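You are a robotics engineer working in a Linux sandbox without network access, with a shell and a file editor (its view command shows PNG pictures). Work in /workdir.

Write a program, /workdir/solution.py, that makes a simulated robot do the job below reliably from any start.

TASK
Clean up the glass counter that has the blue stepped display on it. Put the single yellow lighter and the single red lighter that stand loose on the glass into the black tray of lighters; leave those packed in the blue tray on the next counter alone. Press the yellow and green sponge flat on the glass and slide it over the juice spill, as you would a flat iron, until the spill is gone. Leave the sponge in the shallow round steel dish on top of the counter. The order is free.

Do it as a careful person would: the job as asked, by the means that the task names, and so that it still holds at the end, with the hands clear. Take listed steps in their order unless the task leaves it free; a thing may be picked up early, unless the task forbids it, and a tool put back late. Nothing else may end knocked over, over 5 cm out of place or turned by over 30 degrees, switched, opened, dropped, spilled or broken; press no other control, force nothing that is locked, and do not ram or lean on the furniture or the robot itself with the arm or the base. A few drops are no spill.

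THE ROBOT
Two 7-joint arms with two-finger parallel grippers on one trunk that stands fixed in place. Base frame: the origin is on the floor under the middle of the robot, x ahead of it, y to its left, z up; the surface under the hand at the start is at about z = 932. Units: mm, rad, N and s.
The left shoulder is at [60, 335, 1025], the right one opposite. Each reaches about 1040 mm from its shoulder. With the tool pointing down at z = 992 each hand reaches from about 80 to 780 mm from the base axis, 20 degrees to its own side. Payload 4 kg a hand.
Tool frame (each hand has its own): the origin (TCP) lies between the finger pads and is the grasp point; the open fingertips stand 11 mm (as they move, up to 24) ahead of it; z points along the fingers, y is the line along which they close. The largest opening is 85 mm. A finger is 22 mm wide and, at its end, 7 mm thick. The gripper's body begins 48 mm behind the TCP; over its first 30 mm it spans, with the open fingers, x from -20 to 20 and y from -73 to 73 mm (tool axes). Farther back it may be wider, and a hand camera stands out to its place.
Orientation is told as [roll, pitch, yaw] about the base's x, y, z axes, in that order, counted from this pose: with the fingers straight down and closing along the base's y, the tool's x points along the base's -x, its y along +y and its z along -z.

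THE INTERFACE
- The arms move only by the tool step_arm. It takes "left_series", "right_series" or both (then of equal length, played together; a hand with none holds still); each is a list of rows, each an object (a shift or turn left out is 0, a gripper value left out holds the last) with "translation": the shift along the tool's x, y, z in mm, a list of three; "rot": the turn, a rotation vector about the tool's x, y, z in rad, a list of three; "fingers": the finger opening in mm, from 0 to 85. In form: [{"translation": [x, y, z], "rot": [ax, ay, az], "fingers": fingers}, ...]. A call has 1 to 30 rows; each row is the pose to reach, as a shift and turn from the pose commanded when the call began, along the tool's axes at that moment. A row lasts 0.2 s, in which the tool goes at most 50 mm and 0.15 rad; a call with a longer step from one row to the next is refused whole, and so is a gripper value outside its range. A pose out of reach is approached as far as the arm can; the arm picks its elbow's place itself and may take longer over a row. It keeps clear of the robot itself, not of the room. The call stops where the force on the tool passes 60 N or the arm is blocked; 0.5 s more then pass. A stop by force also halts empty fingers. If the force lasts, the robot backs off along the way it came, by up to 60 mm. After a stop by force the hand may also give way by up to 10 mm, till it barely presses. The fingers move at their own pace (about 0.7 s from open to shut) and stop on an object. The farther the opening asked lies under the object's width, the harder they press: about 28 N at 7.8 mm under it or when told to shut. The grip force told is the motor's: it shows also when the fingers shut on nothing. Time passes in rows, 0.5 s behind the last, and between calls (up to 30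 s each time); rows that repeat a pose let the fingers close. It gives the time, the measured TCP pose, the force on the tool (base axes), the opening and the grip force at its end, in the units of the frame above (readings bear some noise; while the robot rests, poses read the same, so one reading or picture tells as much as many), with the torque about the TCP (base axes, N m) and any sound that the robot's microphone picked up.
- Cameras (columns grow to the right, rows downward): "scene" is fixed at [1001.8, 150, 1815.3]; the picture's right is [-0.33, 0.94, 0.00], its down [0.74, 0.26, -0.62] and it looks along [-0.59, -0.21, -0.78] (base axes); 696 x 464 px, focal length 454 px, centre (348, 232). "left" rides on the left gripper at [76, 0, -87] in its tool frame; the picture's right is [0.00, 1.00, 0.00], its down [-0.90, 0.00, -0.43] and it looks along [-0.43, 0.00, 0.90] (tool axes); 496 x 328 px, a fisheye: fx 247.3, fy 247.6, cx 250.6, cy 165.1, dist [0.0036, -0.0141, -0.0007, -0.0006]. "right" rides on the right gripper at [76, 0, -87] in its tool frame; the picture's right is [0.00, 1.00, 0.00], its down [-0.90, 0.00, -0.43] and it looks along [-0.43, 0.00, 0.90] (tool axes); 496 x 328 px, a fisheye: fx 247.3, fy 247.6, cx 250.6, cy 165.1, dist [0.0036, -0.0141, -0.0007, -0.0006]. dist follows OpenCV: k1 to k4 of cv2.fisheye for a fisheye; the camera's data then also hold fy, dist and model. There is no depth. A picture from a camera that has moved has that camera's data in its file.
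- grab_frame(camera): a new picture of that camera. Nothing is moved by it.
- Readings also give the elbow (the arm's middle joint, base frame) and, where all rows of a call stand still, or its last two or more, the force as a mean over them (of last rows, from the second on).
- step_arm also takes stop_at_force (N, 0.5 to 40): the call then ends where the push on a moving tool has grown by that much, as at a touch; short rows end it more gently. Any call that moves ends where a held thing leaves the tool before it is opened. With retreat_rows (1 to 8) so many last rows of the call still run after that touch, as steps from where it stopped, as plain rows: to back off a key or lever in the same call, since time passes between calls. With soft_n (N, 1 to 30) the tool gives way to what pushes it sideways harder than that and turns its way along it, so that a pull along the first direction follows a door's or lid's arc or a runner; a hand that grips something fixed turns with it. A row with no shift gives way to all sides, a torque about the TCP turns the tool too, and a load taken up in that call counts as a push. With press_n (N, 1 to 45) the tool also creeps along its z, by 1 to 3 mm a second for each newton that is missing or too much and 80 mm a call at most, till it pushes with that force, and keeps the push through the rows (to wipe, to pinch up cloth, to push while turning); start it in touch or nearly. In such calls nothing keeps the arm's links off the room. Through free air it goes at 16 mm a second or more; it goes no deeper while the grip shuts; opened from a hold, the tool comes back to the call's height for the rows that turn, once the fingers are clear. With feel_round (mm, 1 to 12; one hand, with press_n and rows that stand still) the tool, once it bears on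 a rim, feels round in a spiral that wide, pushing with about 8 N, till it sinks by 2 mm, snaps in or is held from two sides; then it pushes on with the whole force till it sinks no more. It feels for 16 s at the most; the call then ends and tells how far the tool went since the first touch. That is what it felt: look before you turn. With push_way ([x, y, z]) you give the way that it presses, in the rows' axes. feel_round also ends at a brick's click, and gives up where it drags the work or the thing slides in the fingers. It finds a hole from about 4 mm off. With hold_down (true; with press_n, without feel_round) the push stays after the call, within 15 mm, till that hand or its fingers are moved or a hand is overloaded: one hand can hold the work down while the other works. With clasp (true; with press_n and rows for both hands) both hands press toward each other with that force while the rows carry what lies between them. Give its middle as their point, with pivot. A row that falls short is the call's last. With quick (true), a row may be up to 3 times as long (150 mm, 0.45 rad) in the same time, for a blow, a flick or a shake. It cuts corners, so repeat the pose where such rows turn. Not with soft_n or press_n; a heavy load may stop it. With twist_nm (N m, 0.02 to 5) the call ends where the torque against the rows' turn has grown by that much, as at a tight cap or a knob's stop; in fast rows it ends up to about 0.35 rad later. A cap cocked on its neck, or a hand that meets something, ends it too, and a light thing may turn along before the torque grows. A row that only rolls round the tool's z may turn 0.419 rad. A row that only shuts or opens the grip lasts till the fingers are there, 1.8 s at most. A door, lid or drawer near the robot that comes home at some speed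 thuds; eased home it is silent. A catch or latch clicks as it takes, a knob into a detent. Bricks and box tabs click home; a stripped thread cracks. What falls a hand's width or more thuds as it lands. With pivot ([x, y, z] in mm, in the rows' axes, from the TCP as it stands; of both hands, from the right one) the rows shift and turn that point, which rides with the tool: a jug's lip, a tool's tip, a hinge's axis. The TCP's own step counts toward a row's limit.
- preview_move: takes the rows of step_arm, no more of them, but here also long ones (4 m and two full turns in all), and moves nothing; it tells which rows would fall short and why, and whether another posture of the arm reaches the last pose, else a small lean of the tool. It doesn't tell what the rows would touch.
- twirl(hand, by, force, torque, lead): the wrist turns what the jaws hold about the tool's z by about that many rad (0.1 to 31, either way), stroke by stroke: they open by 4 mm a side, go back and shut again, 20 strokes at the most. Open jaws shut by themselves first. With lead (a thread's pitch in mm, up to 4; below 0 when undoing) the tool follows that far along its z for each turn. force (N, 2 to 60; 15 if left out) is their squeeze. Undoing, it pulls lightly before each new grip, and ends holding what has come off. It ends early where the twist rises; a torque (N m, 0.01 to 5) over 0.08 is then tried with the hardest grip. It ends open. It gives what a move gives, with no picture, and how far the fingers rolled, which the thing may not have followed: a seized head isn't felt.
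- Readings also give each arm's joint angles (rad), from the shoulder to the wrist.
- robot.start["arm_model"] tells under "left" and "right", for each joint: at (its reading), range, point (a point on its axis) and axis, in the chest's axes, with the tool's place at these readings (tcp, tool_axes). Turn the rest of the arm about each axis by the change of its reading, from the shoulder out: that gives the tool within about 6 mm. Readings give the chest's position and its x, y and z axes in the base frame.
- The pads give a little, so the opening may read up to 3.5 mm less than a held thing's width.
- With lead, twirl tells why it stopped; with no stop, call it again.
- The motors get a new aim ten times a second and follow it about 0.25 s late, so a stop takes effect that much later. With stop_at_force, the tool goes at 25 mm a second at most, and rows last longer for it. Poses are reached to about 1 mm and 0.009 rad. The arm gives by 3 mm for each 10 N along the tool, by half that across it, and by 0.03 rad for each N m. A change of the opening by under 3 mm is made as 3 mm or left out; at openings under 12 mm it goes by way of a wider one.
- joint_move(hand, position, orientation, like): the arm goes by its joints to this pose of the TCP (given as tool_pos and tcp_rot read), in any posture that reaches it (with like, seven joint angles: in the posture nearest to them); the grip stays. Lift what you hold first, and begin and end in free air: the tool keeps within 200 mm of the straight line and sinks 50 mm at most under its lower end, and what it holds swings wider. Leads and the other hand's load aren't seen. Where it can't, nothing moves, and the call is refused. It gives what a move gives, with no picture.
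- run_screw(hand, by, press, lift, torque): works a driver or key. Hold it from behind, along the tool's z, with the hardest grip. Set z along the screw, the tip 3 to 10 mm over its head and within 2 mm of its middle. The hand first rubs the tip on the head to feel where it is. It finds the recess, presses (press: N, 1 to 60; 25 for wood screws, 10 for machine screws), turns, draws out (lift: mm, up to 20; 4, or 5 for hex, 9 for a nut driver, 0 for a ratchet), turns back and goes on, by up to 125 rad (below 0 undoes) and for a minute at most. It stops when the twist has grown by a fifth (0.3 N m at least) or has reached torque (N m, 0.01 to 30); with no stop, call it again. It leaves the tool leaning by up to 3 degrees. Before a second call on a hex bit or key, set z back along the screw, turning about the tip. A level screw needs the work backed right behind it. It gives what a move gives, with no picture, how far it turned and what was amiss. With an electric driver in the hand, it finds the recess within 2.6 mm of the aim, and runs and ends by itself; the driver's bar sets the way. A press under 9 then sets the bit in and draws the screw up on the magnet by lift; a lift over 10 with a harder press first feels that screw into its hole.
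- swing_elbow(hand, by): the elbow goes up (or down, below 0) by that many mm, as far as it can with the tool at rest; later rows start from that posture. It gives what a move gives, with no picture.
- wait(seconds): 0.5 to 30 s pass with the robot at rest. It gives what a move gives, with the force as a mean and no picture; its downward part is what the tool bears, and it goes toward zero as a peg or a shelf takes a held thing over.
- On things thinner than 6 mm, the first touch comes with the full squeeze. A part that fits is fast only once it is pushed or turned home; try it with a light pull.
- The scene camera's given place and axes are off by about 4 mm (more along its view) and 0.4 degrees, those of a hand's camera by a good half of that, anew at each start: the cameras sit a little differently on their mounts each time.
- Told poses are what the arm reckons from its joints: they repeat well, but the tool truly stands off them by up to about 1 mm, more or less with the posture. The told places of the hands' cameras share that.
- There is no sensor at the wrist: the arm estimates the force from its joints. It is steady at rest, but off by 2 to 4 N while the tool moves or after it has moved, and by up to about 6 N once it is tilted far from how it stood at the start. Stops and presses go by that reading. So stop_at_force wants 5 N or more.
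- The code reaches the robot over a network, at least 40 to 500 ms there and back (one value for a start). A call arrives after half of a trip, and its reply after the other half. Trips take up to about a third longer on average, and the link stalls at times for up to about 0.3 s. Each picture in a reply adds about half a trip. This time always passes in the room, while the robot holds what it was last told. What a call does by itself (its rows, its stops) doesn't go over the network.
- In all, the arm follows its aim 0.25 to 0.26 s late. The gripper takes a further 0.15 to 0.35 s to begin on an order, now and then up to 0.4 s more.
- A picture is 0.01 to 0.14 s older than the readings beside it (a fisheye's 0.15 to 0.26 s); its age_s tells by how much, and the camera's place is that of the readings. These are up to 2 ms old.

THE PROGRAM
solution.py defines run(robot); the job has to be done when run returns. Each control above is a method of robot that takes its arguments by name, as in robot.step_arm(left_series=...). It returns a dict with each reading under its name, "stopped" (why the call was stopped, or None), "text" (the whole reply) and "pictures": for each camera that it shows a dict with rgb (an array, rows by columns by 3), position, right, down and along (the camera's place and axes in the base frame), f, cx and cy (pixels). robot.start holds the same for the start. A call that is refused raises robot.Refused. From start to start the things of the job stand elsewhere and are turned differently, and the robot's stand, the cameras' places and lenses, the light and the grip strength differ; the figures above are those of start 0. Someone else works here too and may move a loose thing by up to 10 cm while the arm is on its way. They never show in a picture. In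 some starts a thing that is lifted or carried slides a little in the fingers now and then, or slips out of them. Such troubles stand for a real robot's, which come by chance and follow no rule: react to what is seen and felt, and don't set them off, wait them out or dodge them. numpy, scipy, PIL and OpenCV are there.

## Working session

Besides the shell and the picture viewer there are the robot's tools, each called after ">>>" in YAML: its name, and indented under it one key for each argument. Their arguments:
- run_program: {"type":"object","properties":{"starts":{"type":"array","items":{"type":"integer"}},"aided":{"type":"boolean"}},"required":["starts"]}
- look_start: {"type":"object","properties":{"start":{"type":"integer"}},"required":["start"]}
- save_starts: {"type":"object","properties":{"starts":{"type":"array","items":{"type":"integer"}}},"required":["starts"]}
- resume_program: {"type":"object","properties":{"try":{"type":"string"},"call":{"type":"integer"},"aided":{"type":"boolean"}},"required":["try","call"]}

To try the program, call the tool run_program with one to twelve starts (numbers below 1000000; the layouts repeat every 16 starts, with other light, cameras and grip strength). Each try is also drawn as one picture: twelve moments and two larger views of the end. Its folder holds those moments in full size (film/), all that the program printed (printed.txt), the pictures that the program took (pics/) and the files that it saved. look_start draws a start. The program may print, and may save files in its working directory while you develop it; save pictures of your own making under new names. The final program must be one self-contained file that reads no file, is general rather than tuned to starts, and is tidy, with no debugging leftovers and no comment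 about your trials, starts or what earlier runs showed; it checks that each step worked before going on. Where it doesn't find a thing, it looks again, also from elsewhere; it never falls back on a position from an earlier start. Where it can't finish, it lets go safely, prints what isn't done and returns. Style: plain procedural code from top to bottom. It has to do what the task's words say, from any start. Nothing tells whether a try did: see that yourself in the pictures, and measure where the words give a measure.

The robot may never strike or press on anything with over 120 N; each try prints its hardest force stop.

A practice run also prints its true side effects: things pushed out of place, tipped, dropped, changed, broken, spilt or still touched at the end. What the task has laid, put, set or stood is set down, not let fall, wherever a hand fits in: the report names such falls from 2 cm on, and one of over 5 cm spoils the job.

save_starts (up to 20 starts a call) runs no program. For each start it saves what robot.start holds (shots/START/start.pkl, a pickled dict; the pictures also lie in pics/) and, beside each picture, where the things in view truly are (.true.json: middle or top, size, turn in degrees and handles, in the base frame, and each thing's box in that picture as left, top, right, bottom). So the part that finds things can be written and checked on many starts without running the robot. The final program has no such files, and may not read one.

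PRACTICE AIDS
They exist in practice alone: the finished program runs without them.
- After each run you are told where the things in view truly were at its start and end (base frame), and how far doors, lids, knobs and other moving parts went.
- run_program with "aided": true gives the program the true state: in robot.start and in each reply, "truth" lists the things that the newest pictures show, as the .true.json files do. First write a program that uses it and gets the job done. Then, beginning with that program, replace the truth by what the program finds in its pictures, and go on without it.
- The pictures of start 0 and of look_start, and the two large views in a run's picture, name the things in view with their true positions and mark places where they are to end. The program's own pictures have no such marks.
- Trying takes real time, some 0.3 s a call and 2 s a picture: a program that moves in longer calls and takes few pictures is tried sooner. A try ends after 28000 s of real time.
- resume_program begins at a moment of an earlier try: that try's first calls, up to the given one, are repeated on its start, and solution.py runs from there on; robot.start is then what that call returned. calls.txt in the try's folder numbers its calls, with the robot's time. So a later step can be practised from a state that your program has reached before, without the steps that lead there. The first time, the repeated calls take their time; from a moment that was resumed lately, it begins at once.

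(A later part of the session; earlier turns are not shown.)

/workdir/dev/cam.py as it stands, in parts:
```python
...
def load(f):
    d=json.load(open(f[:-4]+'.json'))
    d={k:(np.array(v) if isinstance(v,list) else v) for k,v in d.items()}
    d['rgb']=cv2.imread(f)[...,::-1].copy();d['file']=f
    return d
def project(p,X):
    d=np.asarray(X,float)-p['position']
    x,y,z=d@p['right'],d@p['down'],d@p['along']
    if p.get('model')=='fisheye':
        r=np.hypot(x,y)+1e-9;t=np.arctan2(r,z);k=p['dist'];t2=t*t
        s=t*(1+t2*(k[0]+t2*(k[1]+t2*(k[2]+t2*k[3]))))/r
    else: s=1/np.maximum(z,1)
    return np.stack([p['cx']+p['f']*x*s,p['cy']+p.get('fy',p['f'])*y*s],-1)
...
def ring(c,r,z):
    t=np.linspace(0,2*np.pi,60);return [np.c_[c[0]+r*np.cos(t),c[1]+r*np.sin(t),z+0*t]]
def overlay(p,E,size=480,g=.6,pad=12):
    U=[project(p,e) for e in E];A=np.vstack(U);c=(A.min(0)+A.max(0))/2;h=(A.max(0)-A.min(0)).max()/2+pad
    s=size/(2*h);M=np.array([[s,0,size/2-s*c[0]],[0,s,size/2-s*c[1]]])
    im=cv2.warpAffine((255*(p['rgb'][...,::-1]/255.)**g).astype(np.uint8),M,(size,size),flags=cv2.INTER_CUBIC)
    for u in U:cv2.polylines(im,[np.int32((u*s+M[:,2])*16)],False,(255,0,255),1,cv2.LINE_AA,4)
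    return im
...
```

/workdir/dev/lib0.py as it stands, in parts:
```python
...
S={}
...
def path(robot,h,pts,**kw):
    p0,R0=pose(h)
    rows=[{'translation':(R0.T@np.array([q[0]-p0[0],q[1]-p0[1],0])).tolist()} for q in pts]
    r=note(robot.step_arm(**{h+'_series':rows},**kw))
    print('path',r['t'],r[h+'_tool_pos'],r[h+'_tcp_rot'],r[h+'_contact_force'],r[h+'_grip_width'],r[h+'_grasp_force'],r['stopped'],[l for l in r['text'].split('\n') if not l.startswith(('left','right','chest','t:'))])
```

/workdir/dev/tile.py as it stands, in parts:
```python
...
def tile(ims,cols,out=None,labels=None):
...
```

View /workdir/dev/t.png

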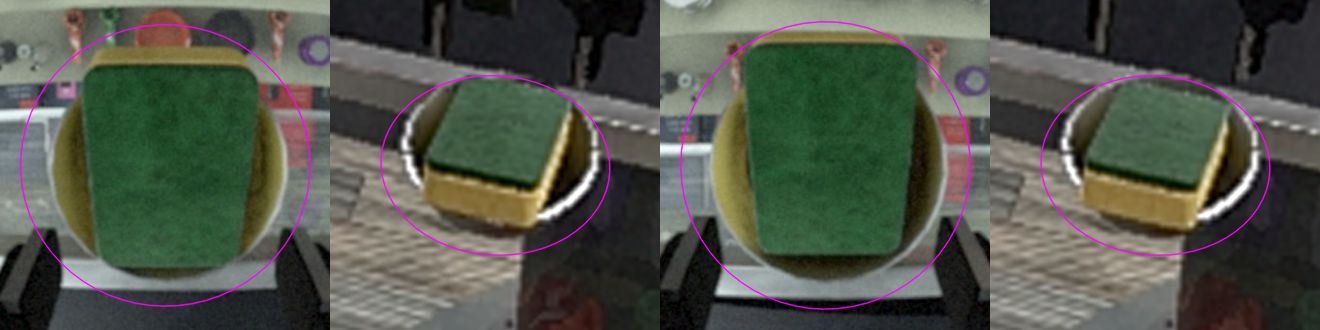

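```bash
cd /workdir; cat > dev/lib1.py <<'E'
import numpy as np, cv2, pickle, json, time
from scipy.spatial.transform import Rotation
UP = np.array([0.0, 0.0, 1.0])
SHOULDER = {"left": np.array([60.0, 335.0, 1025.0]), "right": np.array([60.0, -335.0, 1025.0])}
now = {}
def wrap(a, period=2*np.pi):
    return (a + period / 2) % period - period / 2
def level(a):
    return np.array([np.cos(a), np.sin(a), 0.0])
def leaning(heading, lean):
    z = level(heading) * np.sin(lean) - UP * np.cos(lean)
    x = level(heading) * np.cos(lean) + UP * np.sin(lean)
    return np.column_stack([x, np.cross(z, x), z])
def tool_pose(hand):
    turn = Rotation.from_euler("xyz", now[hand + "_tcp_rot"]).as_matrix()
    return np.array(now[hand + "_tool_pos"], float), turn @ np.diag([-1.0, 1.0, -1.0])
def heading_and_swing(hand, p, R, twist=0.0):
    axis = np.cross(-UP, R[:, 2])
    swing = axis / (np.linalg.norm(axis) + 1e-12) * np.arctan2(np.linalg.norm(axis), -R[2, 2])
    x = Rotation.from_rotvec(-swing).apply(R[:, 0])
    out = p - SHOULDER[hand]
    middle = np.arctan2(out[1], out[0]) + twist
    return middle + wrap(np.arctan2(x[1], x[0]) - middle), swing
def between(hand, a, b, step, twist=0.0):
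    h0, s0 = heading_and_swing(hand, *a, twist)
    h1, s1 = heading_and_swing(hand, *b)
    n = int(max(np.linalg.norm(b[0] - a[0]) / step, (abs(h1 - h0) + np.linalg.norm(s1 - s0)) / 0.14)) + 1
    return [(a[0] + (b[0] - a[0]) * t, Rotation.from_rotvec(s0 + (s1 - s0) * t).as_matrix() @ leaning(h0 + (h1 - h0) * t, 0)) for t in np.arange(1, n + 1) / n]
def move(robot, hand, p, R, step=45):
    twist = now[hand + "_joint angles"][6] * (0.5 if hand == "right" else -0.5)
    poses = between(hand, tool_pose(hand), (np.array(p, float), R), step, twist)
    for k in range(0, len(poses), 30):
        p0, R0 = tool_pose(hand)
        rows = [{"translation": (R0.T @ (q - p0)).tolist(), "rot": Rotation.from_matrix(R0.T @ Q).as_rotvec().tolist()} for q, Q in poses[k:k + 30]]
        now.update(robot.step_arm(**{hand + "_series": rows}))
    q,Q=tool_pose(hand)
    if now['stopped'] or np.linalg.norm(q-p)>6: print(hand,p,q,now['stopped'],now[hand+'_joint angles'])
E
cat dev/lib1.py > solution.py; cat >> solution.py <<'E'
LOG=[]
def snap(robot,c,tag):
    r=robot.grab_frame(camera=c)
    LOG.append((tag,c,r['pictures'][c],r['truth'],{k:v for k,v in now.items() if k not in('pictures','truth','text','arm_model')}))
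def thing(name,k=0):
    for e in LOG[::-1]:
        L=[t for t in e[3] if t['name']==name]
        if len(L)>k:
            t=L[k];c=t.get('centre',t.get('top'));return np.array([c[0],c[1],938.])
def run(robot):
    now.update(robot.start);rad=np.radians;T=time.time()
    p,R=tool_pose('left');move(robot,'left',[p[0],p[1],1220],R)
    for y,x,az,t in((90,380,-15,45),(260,400,-10,45),(380,270,0,35)):
        move(robot,'left',[x,y,1200],leaning(rad(az),rad(t)));snap(robot,'left','survey')
    move(robot,'left',[230,480,1220],leaning(rad(20),rad(10)))
    for y in(-460,-260,-60,140):
        move(robot,'right',[300,y,1170],leaning(0,rad(22)));snap(robot,'right','survey')
        if y==-460:snap(robot,'scene','survey')
    Y=thing('lighter',0);Rd=thing('lighter',1)
    c=Y+[-150,-80,0]
    for dy in(50,-50):
        move(robot,'right',c+[-70,dy,110],leaning(0,rad(25)));snap(robot,'right','spill')
    c=thing('used steel ashtray');move(robot,'right',c+[-70,0,110],leaning(0,rad(25)));snap(robot,'right','dish')
    c=thing('sponge');move(robot,'right',c+[0,0,100],leaning(0,0));snap(robot,'right','sponge')
    move(robot,'right',[250,-420,1200],leaning(0,0.2))
    for c in (Y,Rd):
        for az in(35,-25):
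            move(robot,'left',c-120*level(rad(az))+[0,0,120],leaning(rad(az),rad(40)));snap(robot,'left','lighter')
    c=thing('black lighter tray')
    if c is not None:
        for d in([-130,80,140],[-45,0,135]):
            move(robot,'left',c+d,leaning(rad(-20),rad(45)));snap(robot,'left','tray')
    pickle.dump(LOG,open('log.pkl','wb'));print(time.time()-T)
E
```

```text
(no output)
```

>>> run_program:
  starts: [17,18,19,21,22,23,26,27]
  aided: true

```text
start 17: the program ran to its end; ended at 52 s after 38 calls; force stops 0; side effects: none; picture: runs/008_start17/film.png
truly, at the start (base frame, mm): lighter middle [534.0, 185.0, 967.0], turned -40.0 degrees; black lighter tray top [756.0, -111.0, 932.0], turned 66.0 degrees; lighter middle [574.0, 245.0, 967.0], turned -60.0 degrees; sponge middle [341.0, -457.0, 944.0]; used ashtray top [361.0, -287.0, 932.0], turned -94.0 degrees; rolling paper box middle [555.0, -215.0, 967.0], turned -90.0 degrees; used steel ashtray middle [361.0, -287.0, 942.0], turned -94.0 degrees; rolling paper box middle [555.0, -215.0, 941.0], turned -93.0 degrees; rolling paper box middle [565.0, 15.0, 967.0], turned -90.0 degrees; rolling paper box middle [516.0, -415.0, 941.0], turned -88.0 degrees; rolling paper box middle [565.0, 15.0, 941.0], turned -85.0 degrees; lighter middle [723.0, -183.0, 971.0], turned 66.0 degrees; lighter middle [736.0, -154.0, 971.0], turned 66.0 degrees; rolling paper box middle [716.0, -395.0, 993.0], turned -88.0 degrees; lighter middle [749.0, -125.0, 971.0], turned 66.0 degrees; rolling paper box middle [716.0, -395.0, 967.0], turned -90.0 degrees
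truly, at the end (base frame, mm): lighter middle [534.0, 185.0, 967.0], turned -40.0 degrees; black lighter tray top [756.0, -111.0, 932.0], turned 66.0 degrees; lighter middle [574.0, 245.0, 967.0], turned -60.0 degrees; sponge middle [341.0, -457.0, 944.0]; used ashtray top [361.0, -287.0, 932.0], turned -94.0 degrees; lighter middle [749.0, -125.0, 971.0], turned 66.0 degrees; lighter middle [736.0, -154.0, 971.0], turned 66.0 degrees; lighter middle [763.0, -96.0, 971.0], turned 66.0 degrees; lighter middle [723.0, -183.0, 971.0], turned 66.0 degrees; lighter middle [776.0, -67.0, 971.0], turned 66.0 degrees; black lighter tray middle [756.0, -111.0, 953.0], turned 66.0 degrees; lighter middle [789.0, -39.0, 971.0], turned 66.0 degrees; rolling paper box middle [555.0, -215.0, 967.0], turned -90.0 degrees; rolling paper box middle [565.0, 15.0, 967.0], turned -90.0 degrees; rolling paper box middle [555.0, -215.0, 941.0], turned -93.0 degrees; rolling paper box middle [565.0, 15.0, 941.0], turned -85.0 degrees
121.74404215812683

start 18: the program ran to its end; ended at 51 s after 38 calls; force stops 0; side effects: none; picture: runs/008_start18/film.png
truly, at the start (base frame, mm): lighter middle [564.0, 274.0, 965.0], turned -35.0 degrees; black lighter tray top [790.0, 190.0, 929.0], turned -172.0 degrees; lighter middle [598.0, 337.0, 965.0], turned -55.0 degrees; sponge middle [400.0, -250.0, 941.0]; used ashtray top [401.0, -49.0, 929.0], turned 67.0 degrees; used steel ashtray middle [401.0, -49.0, 940.0], turned 67.0 degrees; rolling paper box middle [609.0, 107.0, 964.0], turned -85.0 degrees; rolling paper box middle [619.0, -123.0, 964.0], turned -85.0 degrees; rolling paper box middle [609.0, 107.0, 938.0], turned -80.0 degrees; rolling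 paper box middle [619.0, -123.0, 938.0], turned -88.0 degrees; pouch pack middle [523.0, 539.0, 1052.0], turned -85.0 degrees; pouch pack middle [456.0, 533.0, 967.0], turned -85.0 degrees; lighter middle [712.0, 179.0, 969.0], turned -172.0 degrees; pouch pack middle [589.0, 545.0, 1137.0], turned -85.0 degrees; rolling paper box middle [597.0, -326.0, 938.0], turned -83.0 degrees; lighter middle [743.0, 183.0, 969.0], turned -172.0 degrees
truly, at the end (base frame, mm): lighter middle [564.0, 274.0, 965.0], turned -35.0 degrees; black lighter tray top [790.0, 190.0, 929.0], turned -172.0 degrees; lighter middle [598.0, 337.0, 965.0], turned -55.0 degrees; sponge middle [400.0, -250.0, 941.0]; used ashtray top [401.0, -49.0, 929.0], turned 67.0 degrees; lighter middle [743.0, 183.0, 969.0], turned -172.0 degrees; lighter middle [775.0, 187.0, 969.0], turned -172.0 degrees; lighter middle [712.0, 179.0, 969.0], turned -172.0 degrees; lighter middle [806.0, 192.0, 969.0], turned -172.0 degrees; incense box middle [783.0, 293.0, 995.0], turned -55.0 degrees; lighter middle [837.0, 196.0, 969.0], turned -172.0 degrees; black lighter tray middle [790.0, 190.0, 950.0], turned -172.0 degrees; lighter middle [869.0, 200.0, 969.0], turned -172.0 degrees; rolling paper box middle [609.0, 107.0, 964.0], turned -85.0 degrees; incense box middle [766.0, 372.0, 995.0], turned -65.0 degrees; rolling paper box middle [609.0, 107.0, 938.0], turned -80.0 degrees
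120.43195724487305

start 19: the program ran to its end; ended at 57 s after 38 calls; force stops 0; side effects: none; picture: runs/008_start19/film.png
truly, at the start (base frame, mm): lighter middle [573.0, 174.0, 982.0], turned -45.0 degrees; black lighter tray top [785.0, -122.0, 946.0], turned -110.0 degrees; lighter middle [618.0, 231.0, 982.0], turned -65.0 degrees; sponge middle [326.0, -444.0, 959.0]; used ashtray top [380.0, -214.0, 946.0], turned -23.0 degrees; used steel ashtray middle [380.0, -214.0, 957.0], turned -23.0 degrees; rolling paper box middle [588.0, 2.0, 981.0], turned -95.0 degrees; rolling paper box middle [559.0, -226.0, 981.0], turned -95.0 degrees; rolling paper box middle [588.0, 2.0, 955.0], turned -90.0 degrees; pouch pack middle [578.0, 442.0, 1069.0], turned -95.0 degrees; rolling paper box middle [559.0, -226.0, 955.0], turned -98.0 degrees; pouch pack middle [511.0, 448.0, 984.0], turned -95.0 degrees; pouch pack middle [583.0, 501.0, 1069.0], turned -95.0 degrees; pouch pack middle [518.0, 506.0, 984.0], turned -94.0 degrees; pouch pack middle [648.0, 495.0, 1154.0], turned -95.0 degrees; rolling paper box middle [503.0, -422.0, 955.0], turned -93.0 degrees
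truly, at the end (base frame, mm): lighter middle [573.0, 174.0, 982.0], turned -45.0 degrees; black lighter tray top [785.0, -122.0, 946.0], turned -110.0 degrees; lighter middle [618.0, 231.0, 982.0], turned -65.0 degrees; sponge middle [326.0, -444.0, 959.0]; used ashtray top [380.0, -214.0, 946.0], turned -23.0 degrees; lighter middle [780.0, -137.0, 986.0], turned -110.0 degrees; lighter middle [790.0, -107.0, 986.0], turned -110.0 degrees; lighter middle [769.0, -166.0, 986.0], turned -110.0 degrees; lighter middle [801.0, -77.0, 986.0], turned -110.0 degrees; lighter middle [758.0, -196.0, 986.0], turned -110.0 degrees; black lighter tray middle [785.0, -122.0, 967.0], turned -110.0 degrees; lighter middle [811.0, -47.0, 986.0], turned -110.0 degrees; rolling paper box middle [588.0, 2.0, 981.0], turned -95.0 degrees; rolling paper box middle [559.0, -226.0, 981.0], turned -95.0 degrees; rolling paper box middle [588.0, 2.0, 955.0], turned -90.0 degrees; rolling paper box middle [559.0, -226.0, 955.0], turned -98.0 degrees
129.80300402641296

start 21: the program ran to its end; ended at 60 s after 38 calls; force stops 0; side effects: none; picture: runs/008_start21/film.png
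truly, at the start (base frame, mm): lighter middle [496.0, 202.0, 975.0], turned -38.0 degrees; black lighter tray top [695.0, -151.0, 940.0], turned 89.0 degrees; lighter middle [534.0, 263.0, 975.0], turned -58.0 degrees; sponge middle [307.0, -236.0, 952.0]; used ashtray top [314.0, -101.0, 939.0], turned 95.0 degrees; rolling paper box middle [531.0, 33.0, 974.0], turned -88.0 degrees; rolling paper box middle [531.0, 33.0, 948.0], turned -84.0 degrees; used steel ashtray middle [314.0, -101.0, 950.0], turned 95.0 degrees; pouch pack middle [470.0, 469.0, 1062.0], turned -88.0 degrees; rolling paper box middle [528.0, -197.0, 974.0], turned -88.0 degrees; pouch pack middle [536.0, 471.0, 1147.0], turned -89.0 degrees; pouch pack middle [403.0, 467.0, 977.0], turned -88.0 degrees; rolling paper box middle [528.0, -197.0, 948.0], turned -92.0 degrees; incense box middle [716.0, 209.0, 1005.0], turned -58.0 degrees; incense box middle [703.0, 289.0, 1005.0], turned -68.0 degrees; pouch pack middle [468.0, 528.0, 1062.0], turned -88.0 degrees
truly, at the end (base frame, mm): lighter middle [496.0, 202.0, 975.0], turned -38.0 degrees; black lighter tray top [695.0, -151.0, 940.0], turned 89.0 degrees; lighter middle [534.0, 263.0, 975.0], turned -58.0 degrees; sponge middle [307.0, -236.0, 952.0]; used ashtray top [314.0, -101.0, 939.0], turned 95.0 degrees; lighter middle [695.0, -167.0, 979.0], turned 89.0 degrees; lighter middle [695.0, -135.0, 979.0], turned 89.0 degrees; lighter middle [694.0, -198.0, 979.0], turned 89.0 degrees; lighter middle [696.0, -103.0, 979.0], turned 89.0 degrees; lighter middle [694.0, -230.0, 979.0], turned 89.0 degrees; black lighter tray middle [695.0, -151.0, 960.0], turned 89.0 degrees; lighter middle [696.0, -72.0, 979.0], turned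 89.0 degrees; rolling paper box middle [528.0, -197.0, 974.0], turned -88.0 degrees; rolling paper box middle [528.0, -197.0, 948.0], turned -92.0 degrees; rolling paper box middle [694.0, -372.0, 1000.0], turned -86.0 degrees; rolling paper box middle [531.0, 33.0, 974.0], turned -88.0 degrees
134.582603931427

start 22: the program ran to its end; ended at 54 s after 38 calls; force stops 0; side effects: none; picture: runs/008_start22/film.png
truly, at the start (base frame, mm): lighter middle [477.0, 223.0, 971.0], turned -36.0 degrees; black lighter tray top [706.0, -17.0, 935.0], turned 87.0 degrees; lighter middle [512.0, 286.0, 971.0], turned -56.0 degrees; sponge middle [308.0, -256.0, 947.0]; used ashtray top [304.0, -41.0, 935.0], turned 177.0 degrees; rolling paper box middle [527.0, -174.0, 970.0], turned -86.0 degrees; rolling paper box middle [527.0, -174.0, 944.0], turned -89.0 degrees; used steel ashtray middle [304.0, -41.0, 946.0], turned 177.0 degrees; rolling paper box middle [520.0, 56.0, 970.0], turned -86.0 degrees; rolling paper box middle [503.0, -376.0, 944.0], turned -84.0 degrees; rolling paper box middle [520.0, 56.0, 944.0], turned -81.0 degrees; lighter middle [702.0, -96.0, 975.0], turned 87.0 degrees; lighter middle [703.0, -64.0, 975.0], turned 87.0 degrees; pouch pack middle [439.0, 489.0, 1058.0], turned -86.0 degrees; lighter middle [705.0, -33.0, 975.0], turned 87.0 degrees; pouch pack middle [506.0, 494.0, 1143.0], turned -86.0 degrees
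truly, at the end (base frame, mm): lighter middle [477.0, 223.0, 971.0], turned -36.0 degrees; black lighter tray top [706.0, -17.0, 935.0], turned 87.0 degrees; lighter middle [512.0, 286.0, 971.0], turned -56.0 degrees; sponge middle [308.0, -256.0, 947.0]; used ashtray top [304.0, -41.0, 935.0], turned 177.0 degrees; lighter middle [705.0, -33.0, 975.0], turned 87.0 degrees; lighter middle [707.0, -1.0, 975.0], turned 87.0 degrees; lighter middle [703.0, -64.0, 975.0], turned 87.0 degrees; lighter middle [709.0, 31.0, 975.0], turned 87.0 degrees; lighter middle [702.0, -96.0, 975.0], turned 87.0 degrees; black lighter tray middle [706.0, -17.0, 956.0], turned 87.0 degrees; lighter middle [710.0, 62.0, 975.0], turned 87.0 degrees; rolling paper box middle [520.0, 56.0, 970.0], turned -86.0 degrees; rolling paper box middle [520.0, 56.0, 944.0], turned -81.0 degrees; rolling paper box middle [527.0, -174.0, 970.0], turned -86.0 degrees; rolling paper box middle [527.0, -174.0, 944.0], turned -89.0 degrees
126.77897214889526

start 23: the program ran to its end; ended at 53 s after 38 calls; force stops 0; side effects: none; picture: runs/008_start23/film.png
truly, at the start (base frame, mm): lighter middle [540.0, 278.0, 980.0], turned -36.0 degrees; black lighter tray top [742.0, -90.0, 944.0], turned 100.0 degrees; lighter middle [576.0, 341.0, 980.0], turned -56.0 degrees; sponge middle [350.0, -218.0, 957.0]; used ashtray top [352.0, -94.0, 944.0], turned 88.0 degrees; used steel ashtray middle [352.0, -94.0, 955.0], turned 88.0 degrees; rolling paper box middle [587.0, -119.0, 979.0], turned -86.0 degrees; rolling paper box middle [587.0, -119.0, 953.0], turned -89.0 degrees; rolling paper box middle [561.0, -322.0, 953.0], turned -84.0 degrees; rolling paper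 box middle [581.0, 111.0, 979.0], turned -86.0 degrees; pouch pack middle [504.0, 544.0, 1067.0], turned -86.0 degrees; rolling paper box middle [581.0, 111.0, 953.0], turned -82.0 degrees; pouch pack middle [438.0, 540.0, 982.0], turned -86.0 degrees; pouch pack middle [570.0, 549.0, 1152.0], turned -86.0 degrees; lighter middle [745.0, -105.0, 984.0], turned 100.0 degrees; lighter middle [739.0, -74.0, 984.0], turned 100.0 degrees
truly, at the end (base frame, mm): lighter middle [540.0, 278.0, 980.0], turned -36.0 degrees; black lighter tray top [742.0, -90.0, 944.0], turned 100.0 degrees; lighter middle [576.0, 341.0, 980.0], turned -56.0 degrees; sponge middle [350.0, -218.0, 957.0]; used ashtray top [352.0, -94.0, 944.0], turned 88.0 degrees; lighter middle [739.0, -74.0, 984.0], turned 100.0 degrees; lighter middle [745.0, -105.0, 984.0], turned 100.0 degrees; lighter middle [734.0, -43.0, 984.0], turned 100.0 degrees; lighter middle [751.0, -137.0, 984.0], turned 100.0 degrees; lighter middle [728.0, -12.0, 984.0], turned 100.0 degrees; black lighter tray middle [742.0, -90.0, 965.0], turned 100.0 degrees; lighter middle [756.0, -168.0, 984.0], turned 100.0 degrees; rolling paper box middle [587.0, -119.0, 979.0], turned -86.0 degrees; rolling paper box middle [587.0, -119.0, 953.0], turned -89.0 degrees; rolling paper box middle [759.0, -288.0, 1005.0], turned -84.0 degrees; rolling paper box middle [759.0, -288.0, 979.0], turned -86.0 degrees
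126.05224132537842

start 26: the program ran to its end; ended at 55 s after 38 calls; force stops 0; side effects: none; picture: runs/008_start26/film.png
truly, at the start (base frame, mm): lighter middle [528.0, 281.0, 975.0], turned -33.0 degrees; black lighter tray top [754.0, 39.0, 939.0], turned -69.0 degrees; lighter middle [561.0, 345.0, 975.0], turned -53.0 degrees; sponge middle [378.0, -252.0, 952.0]; used ashtray top [368.0, -13.0, 939.0], turned 53.0 degrees; used steel ashtray middle [368.0, -13.0, 950.0], turned 53.0 degrees; rolling paper box middle [593.0, -114.0, 974.0], turned -84.0 degrees; rolling paper box middle [593.0, -114.0, 948.0], turned -87.0 degrees; rolling paper box middle [577.0, 116.0, 974.0], turned -84.0 degrees; rolling paper box middle [577.0, -317.0, 948.0], turned -82.0 degrees; rolling paper box middle [577.0, 116.0, 948.0], turned -79.0 degrees; pouch pack middle [480.0, 545.0, 1062.0], turned -84.0 degrees; pouch pack middle [414.0, 538.0, 977.0], turned -83.0 degrees; pouch pack middle [546.0, 553.0, 1147.0], turned -84.0 degrees; pouch pack middle [473.0, 603.0, 1062.0], turned -83.0 degrees
truly, at the end (base frame, mm): lighter middle [528.0, 281.0, 975.0], turned -33.0 degrees; black lighter tray top [754.0, 39.0, 939.0], turned -69.0 degrees; lighter middle [561.0, 345.0, 975.0], turned -53.0 degrees; sponge middle [378.0, -252.0, 952.0]; used ashtray top [368.0, -13.0, 939.0], turned 53.0 degrees; lighter middle [749.0, 53.0, 979.0], turned -69.0 degrees; lighter middle [760.0, 24.0, 979.0], turned -69.0 degrees; lighter middle [737.0, 83.0, 979.0], turned -69.0 degrees; lighter middle [771.0, -6.0, 979.0], turned -69.0 degrees; lighter middle [726.0, 113.0, 979.0], turned -69.0 degrees; black lighter tray middle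 [754.0, 39.0, 960.0], turned -69.0 degrees; lighter middle [782.0, -36.0, 979.0], turned -69.0 degrees; rolling paper box middle [577.0, 116.0, 974.0], turned -84.0 degrees; rolling paper box middle [577.0, 116.0, 948.0], turned -79.0 degrees; rolling paper box middle [593.0, -114.0, 974.0], turned -84.0 degrees; rolling paper box middle [593.0, -114.0, 948.0], turned -87.0 degrees
124.56302285194397

start 27: the program ran to its end; ended at 54 s after 38 calls; force stops 0; side effects: none; picture: runs/008_start27/film.png
truly, at the start (base frame, mm): lighter middle [523.0, 194.0, 976.0], turned -46.0 degrees; black lighter tray top [695.0, -203.0, 940.0], turned -145.0 degrees; lighter middle [569.0, 250.0, 976.0], turned -66.0 degrees; sponge middle [272.0, -414.0, 953.0]; used ashtray top [294.0, -172.0, 940.0], turned -137.0 degrees; used steel ashtray middle [294.0, -172.0, 951.0], turned -137.0 degrees; rolling paper box middle [502.0, -206.0, 975.0], turned -96.0 degrees; rolling paper box middle [502.0, -206.0, 949.0], turned -99.0 degrees; rolling paper box middle [536.0, 22.0, 975.0], turned -96.0 degrees; rolling paper box middle [536.0, 22.0, 949.0], turned -91.0 degrees; rolling paper box middle [442.0, -400.0, 949.0], turned -94.0 degrees; lighter middle [631.0, -249.0, 980.0], turned -145.0 degrees; lighter middle [657.0, -231.0, 980.0], turned -145.0 degrees; pouch pack middle [533.0, 463.0, 1063.0], turned -96.0 degrees; lighter middle [683.0, -212.0, 980.0], turned -145.0 degrees; pouch pack middle [599.0, 456.0, 1148.0], turned -96.0 degrees
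truly, at the end (base frame, mm): lighter middle [523.0, 194.0, 976.0], turned -46.0 degrees; black lighter tray top [695.0, -203.0, 940.0], turned -145.0 degrees; lighter middle [569.0, 250.0, 976.0], turned -66.0 degrees; sponge middle [272.0, -414.0, 953.0]; used ashtray top [294.0, -172.0, 940.0], turned -137.0 degrees; lighter middle [657.0, -231.0, 980.0], turned -145.0 degrees; lighter middle [683.0, -212.0, 980.0], turned -145.0 degrees; lighter middle [631.0, -249.0, 980.0], turned -145.0 degrees; lighter middle [708.0, -194.0, 980.0], turned -145.0 degrees; lighter middle [734.0, -176.0, 980.0], turned -145.0 degrees; black lighter tray middle [695.0, -203.0, 961.0], turned -145.0 degrees; lighter middle [760.0, -157.0, 980.0], turned -145.0 degrees; rolling paper box middle [502.0, -206.0, 975.0], turned -96.0 degrees; rolling paper box middle [502.0, -206.0, 949.0], turned -99.0 degrees; rolling paper box middle [643.0, -401.0, 1001.0], turned -94.0 degrees; rolling paper box middle [643.0, -401.0, 975.0], turned -96.0 degrees
126.79486751556396
```

```bash
cd /workdir; cat > dev/data.py <<'E'
import pickle,glob,numpy as np
def logs(pat='runs/008_*'):
    for d in sorted(glob.glob('/workdir/'+pat)):
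        yield d.split('/')[-1],pickle.load(open(d+'/log.pkl','rb'))
def truth(L,name,k=0):
    for e in L:
        T=[t for t in e[3] if t['name']==name]
        if len(T)>k:return T[k]
def glass(L): return truth(L,'lighter')['foot_top_z'][0]
E
python3 - <<'E'
import sys;sys.path.insert(0,'dev')
from data import *;from cam import *;from tile import tile
sizes={}
A=[]
for n,L in logs():
    for e in L:
        for t in e[3]:
            if 'size' in t: sizes.setdefault(t['name'],set()).add(tuple(t['size']))
    for c in('left','right'):
        P=[e[2] for e in L if e[1]==c]
        if n[-1] in '78':print(n,c,P[0]['f'],P[0]['fy'],P[0]['cx'],P[0]['cy'],P[0]['dist'])
        A.append(np.median([p['rgb'] for p in P],0))
print({k:v for k,v in sizes.items() if 'tray' in k or 'display' in k})
p=P[0]
# fingertip corners in the nominal camera
e=[e for e in L if e[1]=='right'][0];from scipy.spatial.transform import Rotation
R=Rotation.from_euler('xyz',e[4]['right_tcp_rot']).as_matrix()@np.diag([-1.,1,-1]);t=np.array(e[4]['right_tool_pos'])
print(R.T@(p['position']-t),R.T@p['right'],R.T@p['down'],R.T@p['along'])
e=[e for e in L if e[1]=='left'][0];p=e[2]
R=Rotation.from_euler('xyz',e[4]['left_tcp_rot']).as_matrix()@np.diag([-1.,1,-1]);t=np.array(e[4]['left_tool_pos'])
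print(R.T@(p['position']-t),R.T@p['right'],R.T@p['down'],R.T@p['along'])
ims=[cv2.resize((255*(a[180:,:,::-1]/255)**.6).astype(np.uint8),None,fx=1.6,fy=1.6) for a in A[:6]]
a=tile(ims,2)
n,L=list(logs())[1]
b=tile([cv2.resize(e[2]['rgb'][...,::-1],(397,262)) for e in L if e[1]!='scene'][:16],4)
cv2.imwrite('dev/t.png',np.vstack([a,b]))
E
```

```text
008_start17 left 247.3 247.6 250.6 165.1 [ 0.0036 -0.0141 -0.0007 -0.0006]
008_start17 right 247.3 247.6 250.6 165.1 [ 0.0036 -0.0141 -0.0007 -0.0006]
008_start18 left 247.3 247.6 250.6 165.1 [ 0.0036 -0.0141 -0.0007 -0.0006]
008_start18 right 247.3 247.6 250.6 165.1 [ 0.0036 -0.0141 -0.0007 -0.0006]
008_start27 left 247.3 247.6 250.6 165.1 [ 0.0036 -0.0141 -0.0007 -0.0006]
008_start27 right 247.3 247.6 250.6 165.1 [ 0.0036 -0.0141 -0.0007 -0.0006]
{'black lighter tray': {(200.0, 100.0, 50.0), (190.0, 90.0)}, 'used ashtray': {(66.0, 66.0)}, 'used steel ashtray': {(110.0, 105.0, 29.0)}, 'blue counter display': {(200.0, 260.0, 350.0)}, 'white taster tray': {(170.0, 100.0, 45.0)}, 'ashtray': {(90.0, 90.0, 27.0)}}
[ 74.49579302  -1.24138872 -87.29522195] [ 3.03285011e-04  1.00000096e+00 -1.27872360e-03] [-9.02568265e-01 -2.89309994e-04 -4.30597903e-01] [-0.4305996   0.00129632  0.90256672]
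[ 74.89018661   0.6434296  -85.37842789] [-1.77615339e-04  1.00003274e+00  6.79199966e-04] [-9.02288734e-01  8.43719948e-05 -4.31205965e-01] [-4.31186675e-01 -5.68687724e-04  9.02283579e-01]
```

View /workdir/dev/t.png

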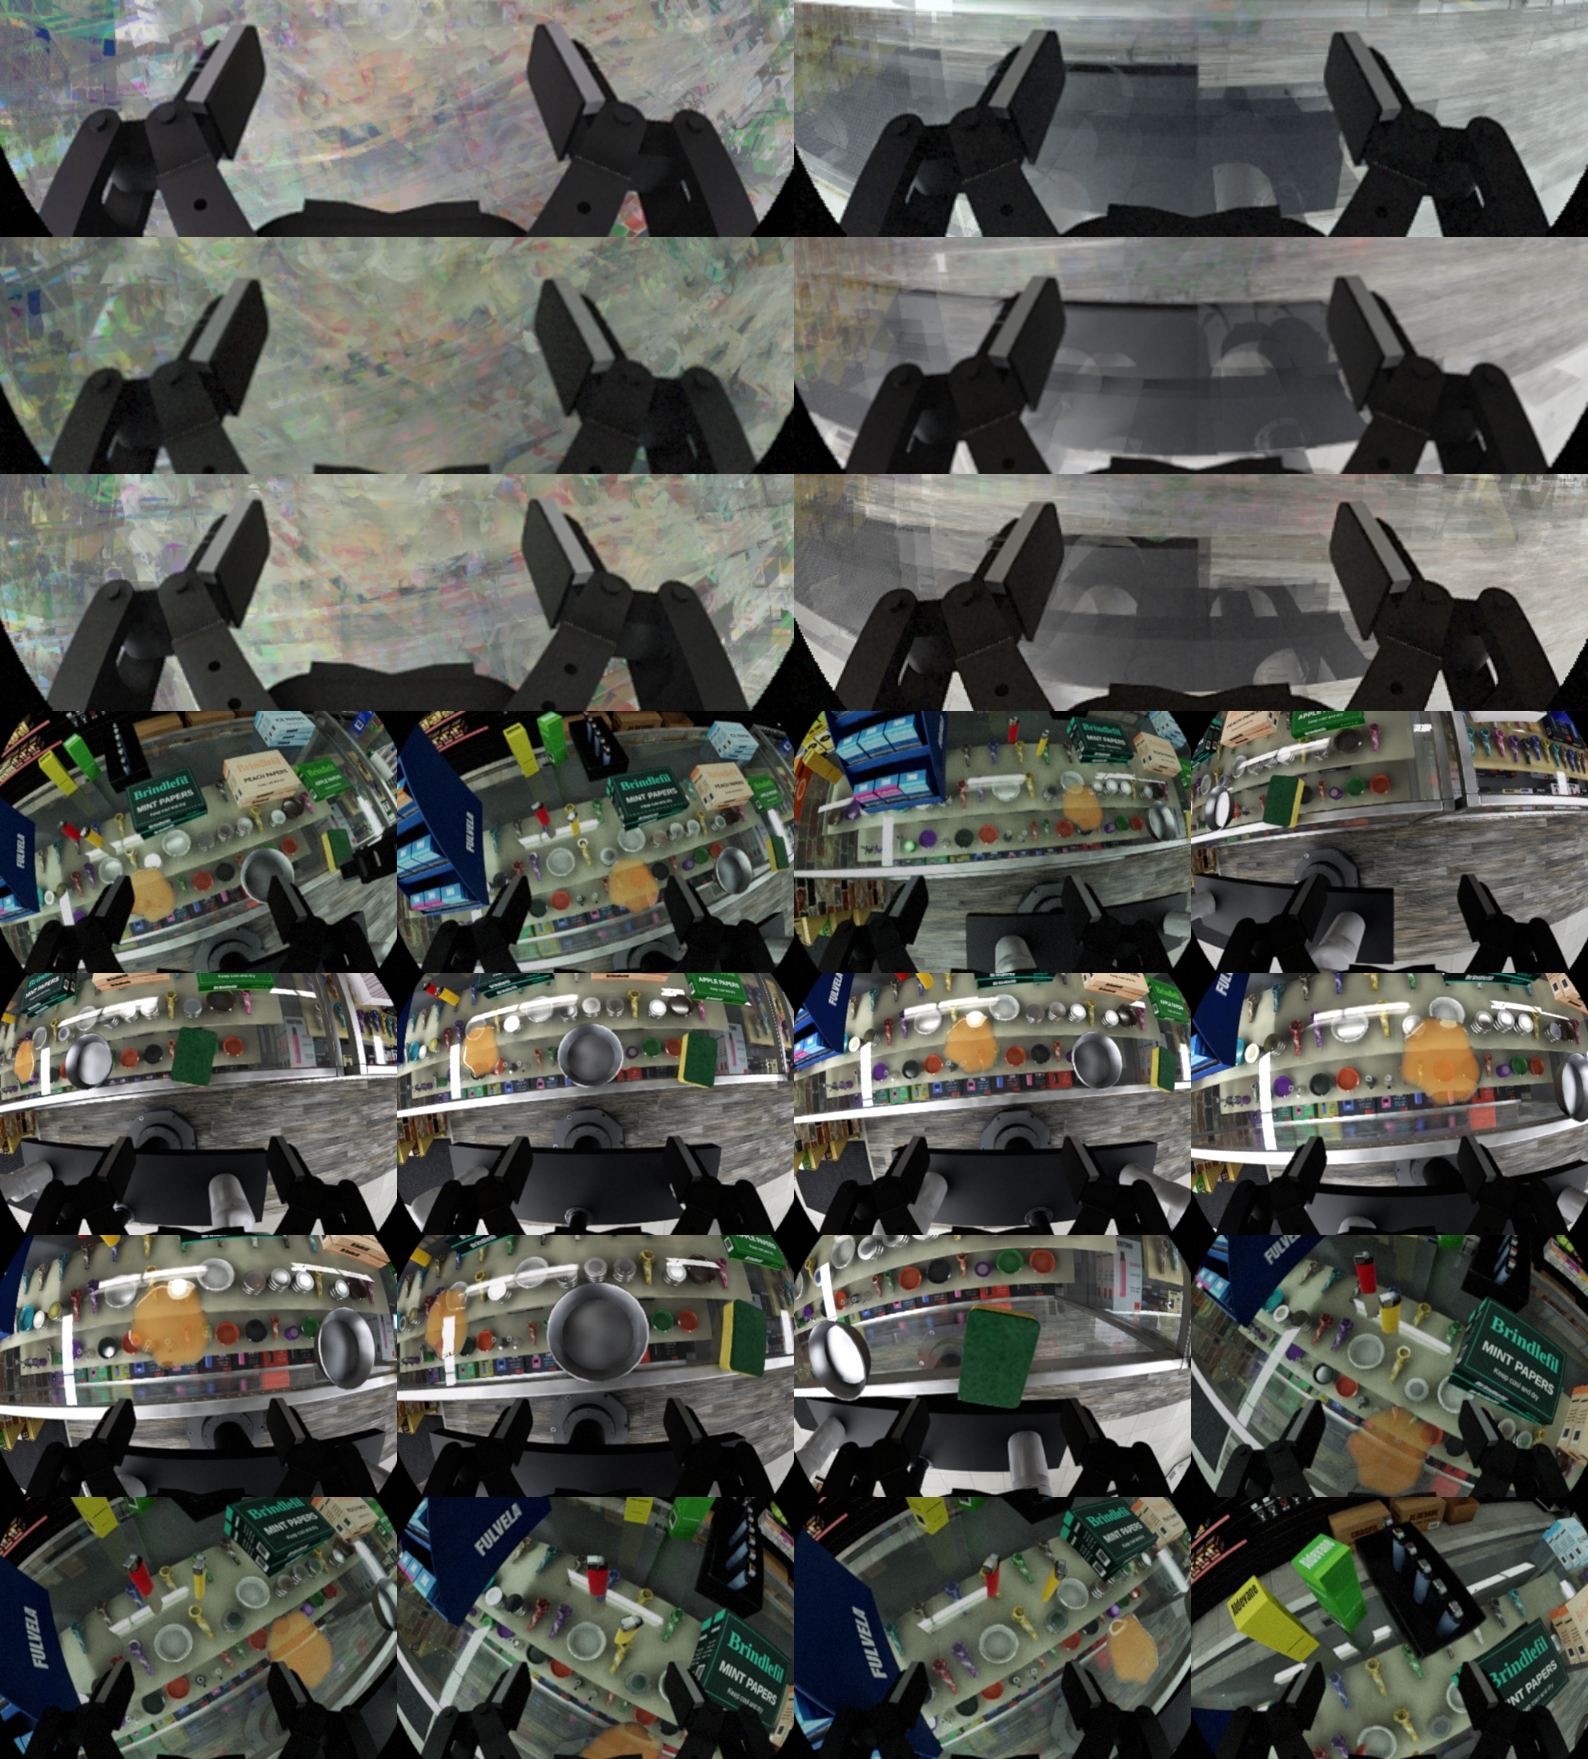

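```bash
cd /workdir; cat > dev/calib.py <<'E'
import sys;sys.path.insert(0,'/workdir/dev')
from data import *;from cam import *;from tile import tile
from scipy.spatial.transform import Rotation
from scipy import ndimage,optimize
def tool(e):
    h=e[1];return np.array(e[4][h+'_tool_pos']),Rotation.from_euler('xyz',e[4][h+'_tcp_rot']).as_matrix()@np.diag([-1.,1,-1])
def calib(E):
    t,R=tool(E[0]);p=dict(E[0][2])
    for k in('right','down','along'):p[k]=R.T@p[k]
    p['position']=R.T@(p['position']-t)
    g=np.mean([e[2]['rgb'].mean(2) for e in E],0);g=ndimage.gaussian_filter(np.minimum(g,90),0.6)
    a=E[0][4][E[0][1]+'_grip_width']/2
    P=[];N=[]
    for s in(1,-1):
        C=np.array([[11,a+7,11],[11,a,11],[-11,a,11],[-11,a,-26]])*[1,s,1]
        for c0,c1 in zip(C,C[1:]):
            d=project(p,c1)-project(p,c0);n=np.array([-d[1],d[0]])*s/np.linalg.norm(d)
            for f in np.linspace(.15,.85,10):P.append(c0+(c1-c0)*f);N.append(n)
    P=np.array(P);N=np.array(N)
    def sc(d):
        u=project(p,P-np.asarray(d)[...,None,:]);f=lambda u:ndimage.map_coordinates(g,[u[...,1],u[...,0]],order=1)
        return (f(u+N)-f(u-N)).mean(-1)
    D=np.stack(np.meshgrid(*[np.arange(-8,8.1,.66)]*3),-1).reshape(-1,3)
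    d=D[np.argmax(sc(D))];d=optimize.minimize(lambda d:-sc(d),d,method='Nelder-Mead',options={'initial_simplex':d+np.vstack([np.zeros(3),.4*np.eye(3)])}).x
    return d,sc(d),p,P,g
def fixed(L):
    out=[];D={c:calib([e for e in L if e[1]==c and e[0]=='survey'])[0] for c in('left','right')}
    for e in L:
        p=dict(e[2])
        if e[1]!='scene':p['position']=p['position']+tool(e)[1]@D[e[1]]
        out.append((e[0],e[1],p,e[3],e[4]))
    return out
if __name__=='__main__':
    ims=[]
    for n,L in logs():
        for c in('left','right'):
            d,s,p,P,g=calib([e for e in L if e[1]==c and e[0]=='survey']);d2=calib([e for e in L if e[1]==c and e[0]!='survey'])[0]
            print(n,c,d.round(1),d2.round(1),round(s,1),'true cam',(p['position']+d).round(1))
        F=fixed(L);G=glass(L)
        g=lambda tag,k=0:[e[2] for e in F if e[0]==tag][k]
        T=truth(L,'black lighter tray');Y=truth(L,'lighter');Rd=truth(L,'lighter',1);S=truth(L,'sponge');c=np.array(S['corners']);d=max(c[1]-c[0],c[2]-c[1],key=lambda v:np.hypot(*v[:2]))
        if len(ims)<20: ims+=[overlay(g('dish'),ring(truth(L,'used steel ashtray')['centre'],53,G+29),280),overlay(g('sponge'),box(S['centre'],np.degrees(np.arctan2(d[1],d[0])),90,60,G+3,G+32),280),overlay(g('lighter'),box(Y['centre'],Y['yaw'],24,12,G,G+65),280,pad=5),overlay(g('lighter',2),box(Rd['centre'],Rd['yaw'],24,12,G,G+65),280,pad=5),overlay(g('tray',1),box(T['top'],T['yaw'],200,100,G,G+50),280)]
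    tile(ims,5,'dev/t.png')
E
python3 dev/calib.py
```

```text
008_start17 left [-3.7  0.6 -0.9] [-3.4  1.  -1.1] 37.2 true cam [ 71.1   1.8 -86.2]
008_start17 right [1.1 0.6 0.6] [1.5 0.9 1.1] 28.0 true cam [ 75.8  -0.4 -86.4]
008_start18 left [-0.5 -0.7  3.3] [-0.2 -0.6  3.2] 29.3 true cam [ 74.1   0.2 -82.1]
008_start18 right [2.3 0.9 4.4] [3.3 1.5 3.3] 24.9 true cam [ 76.6  -0.5 -83. ]
008_start19 left [-0.1  0.9 -5.4] [-0.6  1.7 -6.1] 36.5 true cam [ 74.2   2.2 -90.9]
008_start19 right [-3.8  0.7  2.8] [-1.8  1.1  3.6] 30.4 true cam [ 71.2  -0.6 -84.5]
008_start21 left [0.5 0.8 2.6] [0.3 0.7 2.3] 37.0 true cam [ 74.9   1.6 -82.9]
008_start21 right [ 4.9  1.8 -1.6] [ 5.5  2.1 -2.5] 28.2 true cam [ 79.4   0.6 -88.8]
008_start22 left [-2.1 -1.4 -0.5] [-2.4 -1.7 -0.4] 31.3 true cam [ 72.3  -0.8 -85.7]
008_start22 right [ 2.7 -0.   2.4] [2.  0.  2.6] 28.8 true cam [ 77.   -1.4 -84.7]
008_start23 left [-0.5  0.4  0.6] [-0.4 -0.2  0.6] 33.1 true cam [ 74.    0.7 -85. ]
008_start23 right [ 3.6  2.4 -0.4] [ 3.8  3.2 -0.5] 28.4 true cam [ 78.2   1.5 -87.7]
008_start26 left [-0.2  1.3 -3.2] [-0.3  1.  -3.4] 33.2 true cam [ 74.2   1.9 -88.7]
008_start26 right [-3.9  2.6  7.1] [-1.9  3.3  7. ] 28.3 true cam [ 70.2   1.3 -80.4]
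008_start27 left [ 2.3 -0.2 -0.1] [ 2.5 -0.3 -0.4] 35.1 true cam [ 77.2   0.4 -85.5]
008_start27 right [2.6 0.1 5.4] [2.8 0.  5.3] 24.8 true cam [ 77.1  -1.1 -81.9]
```

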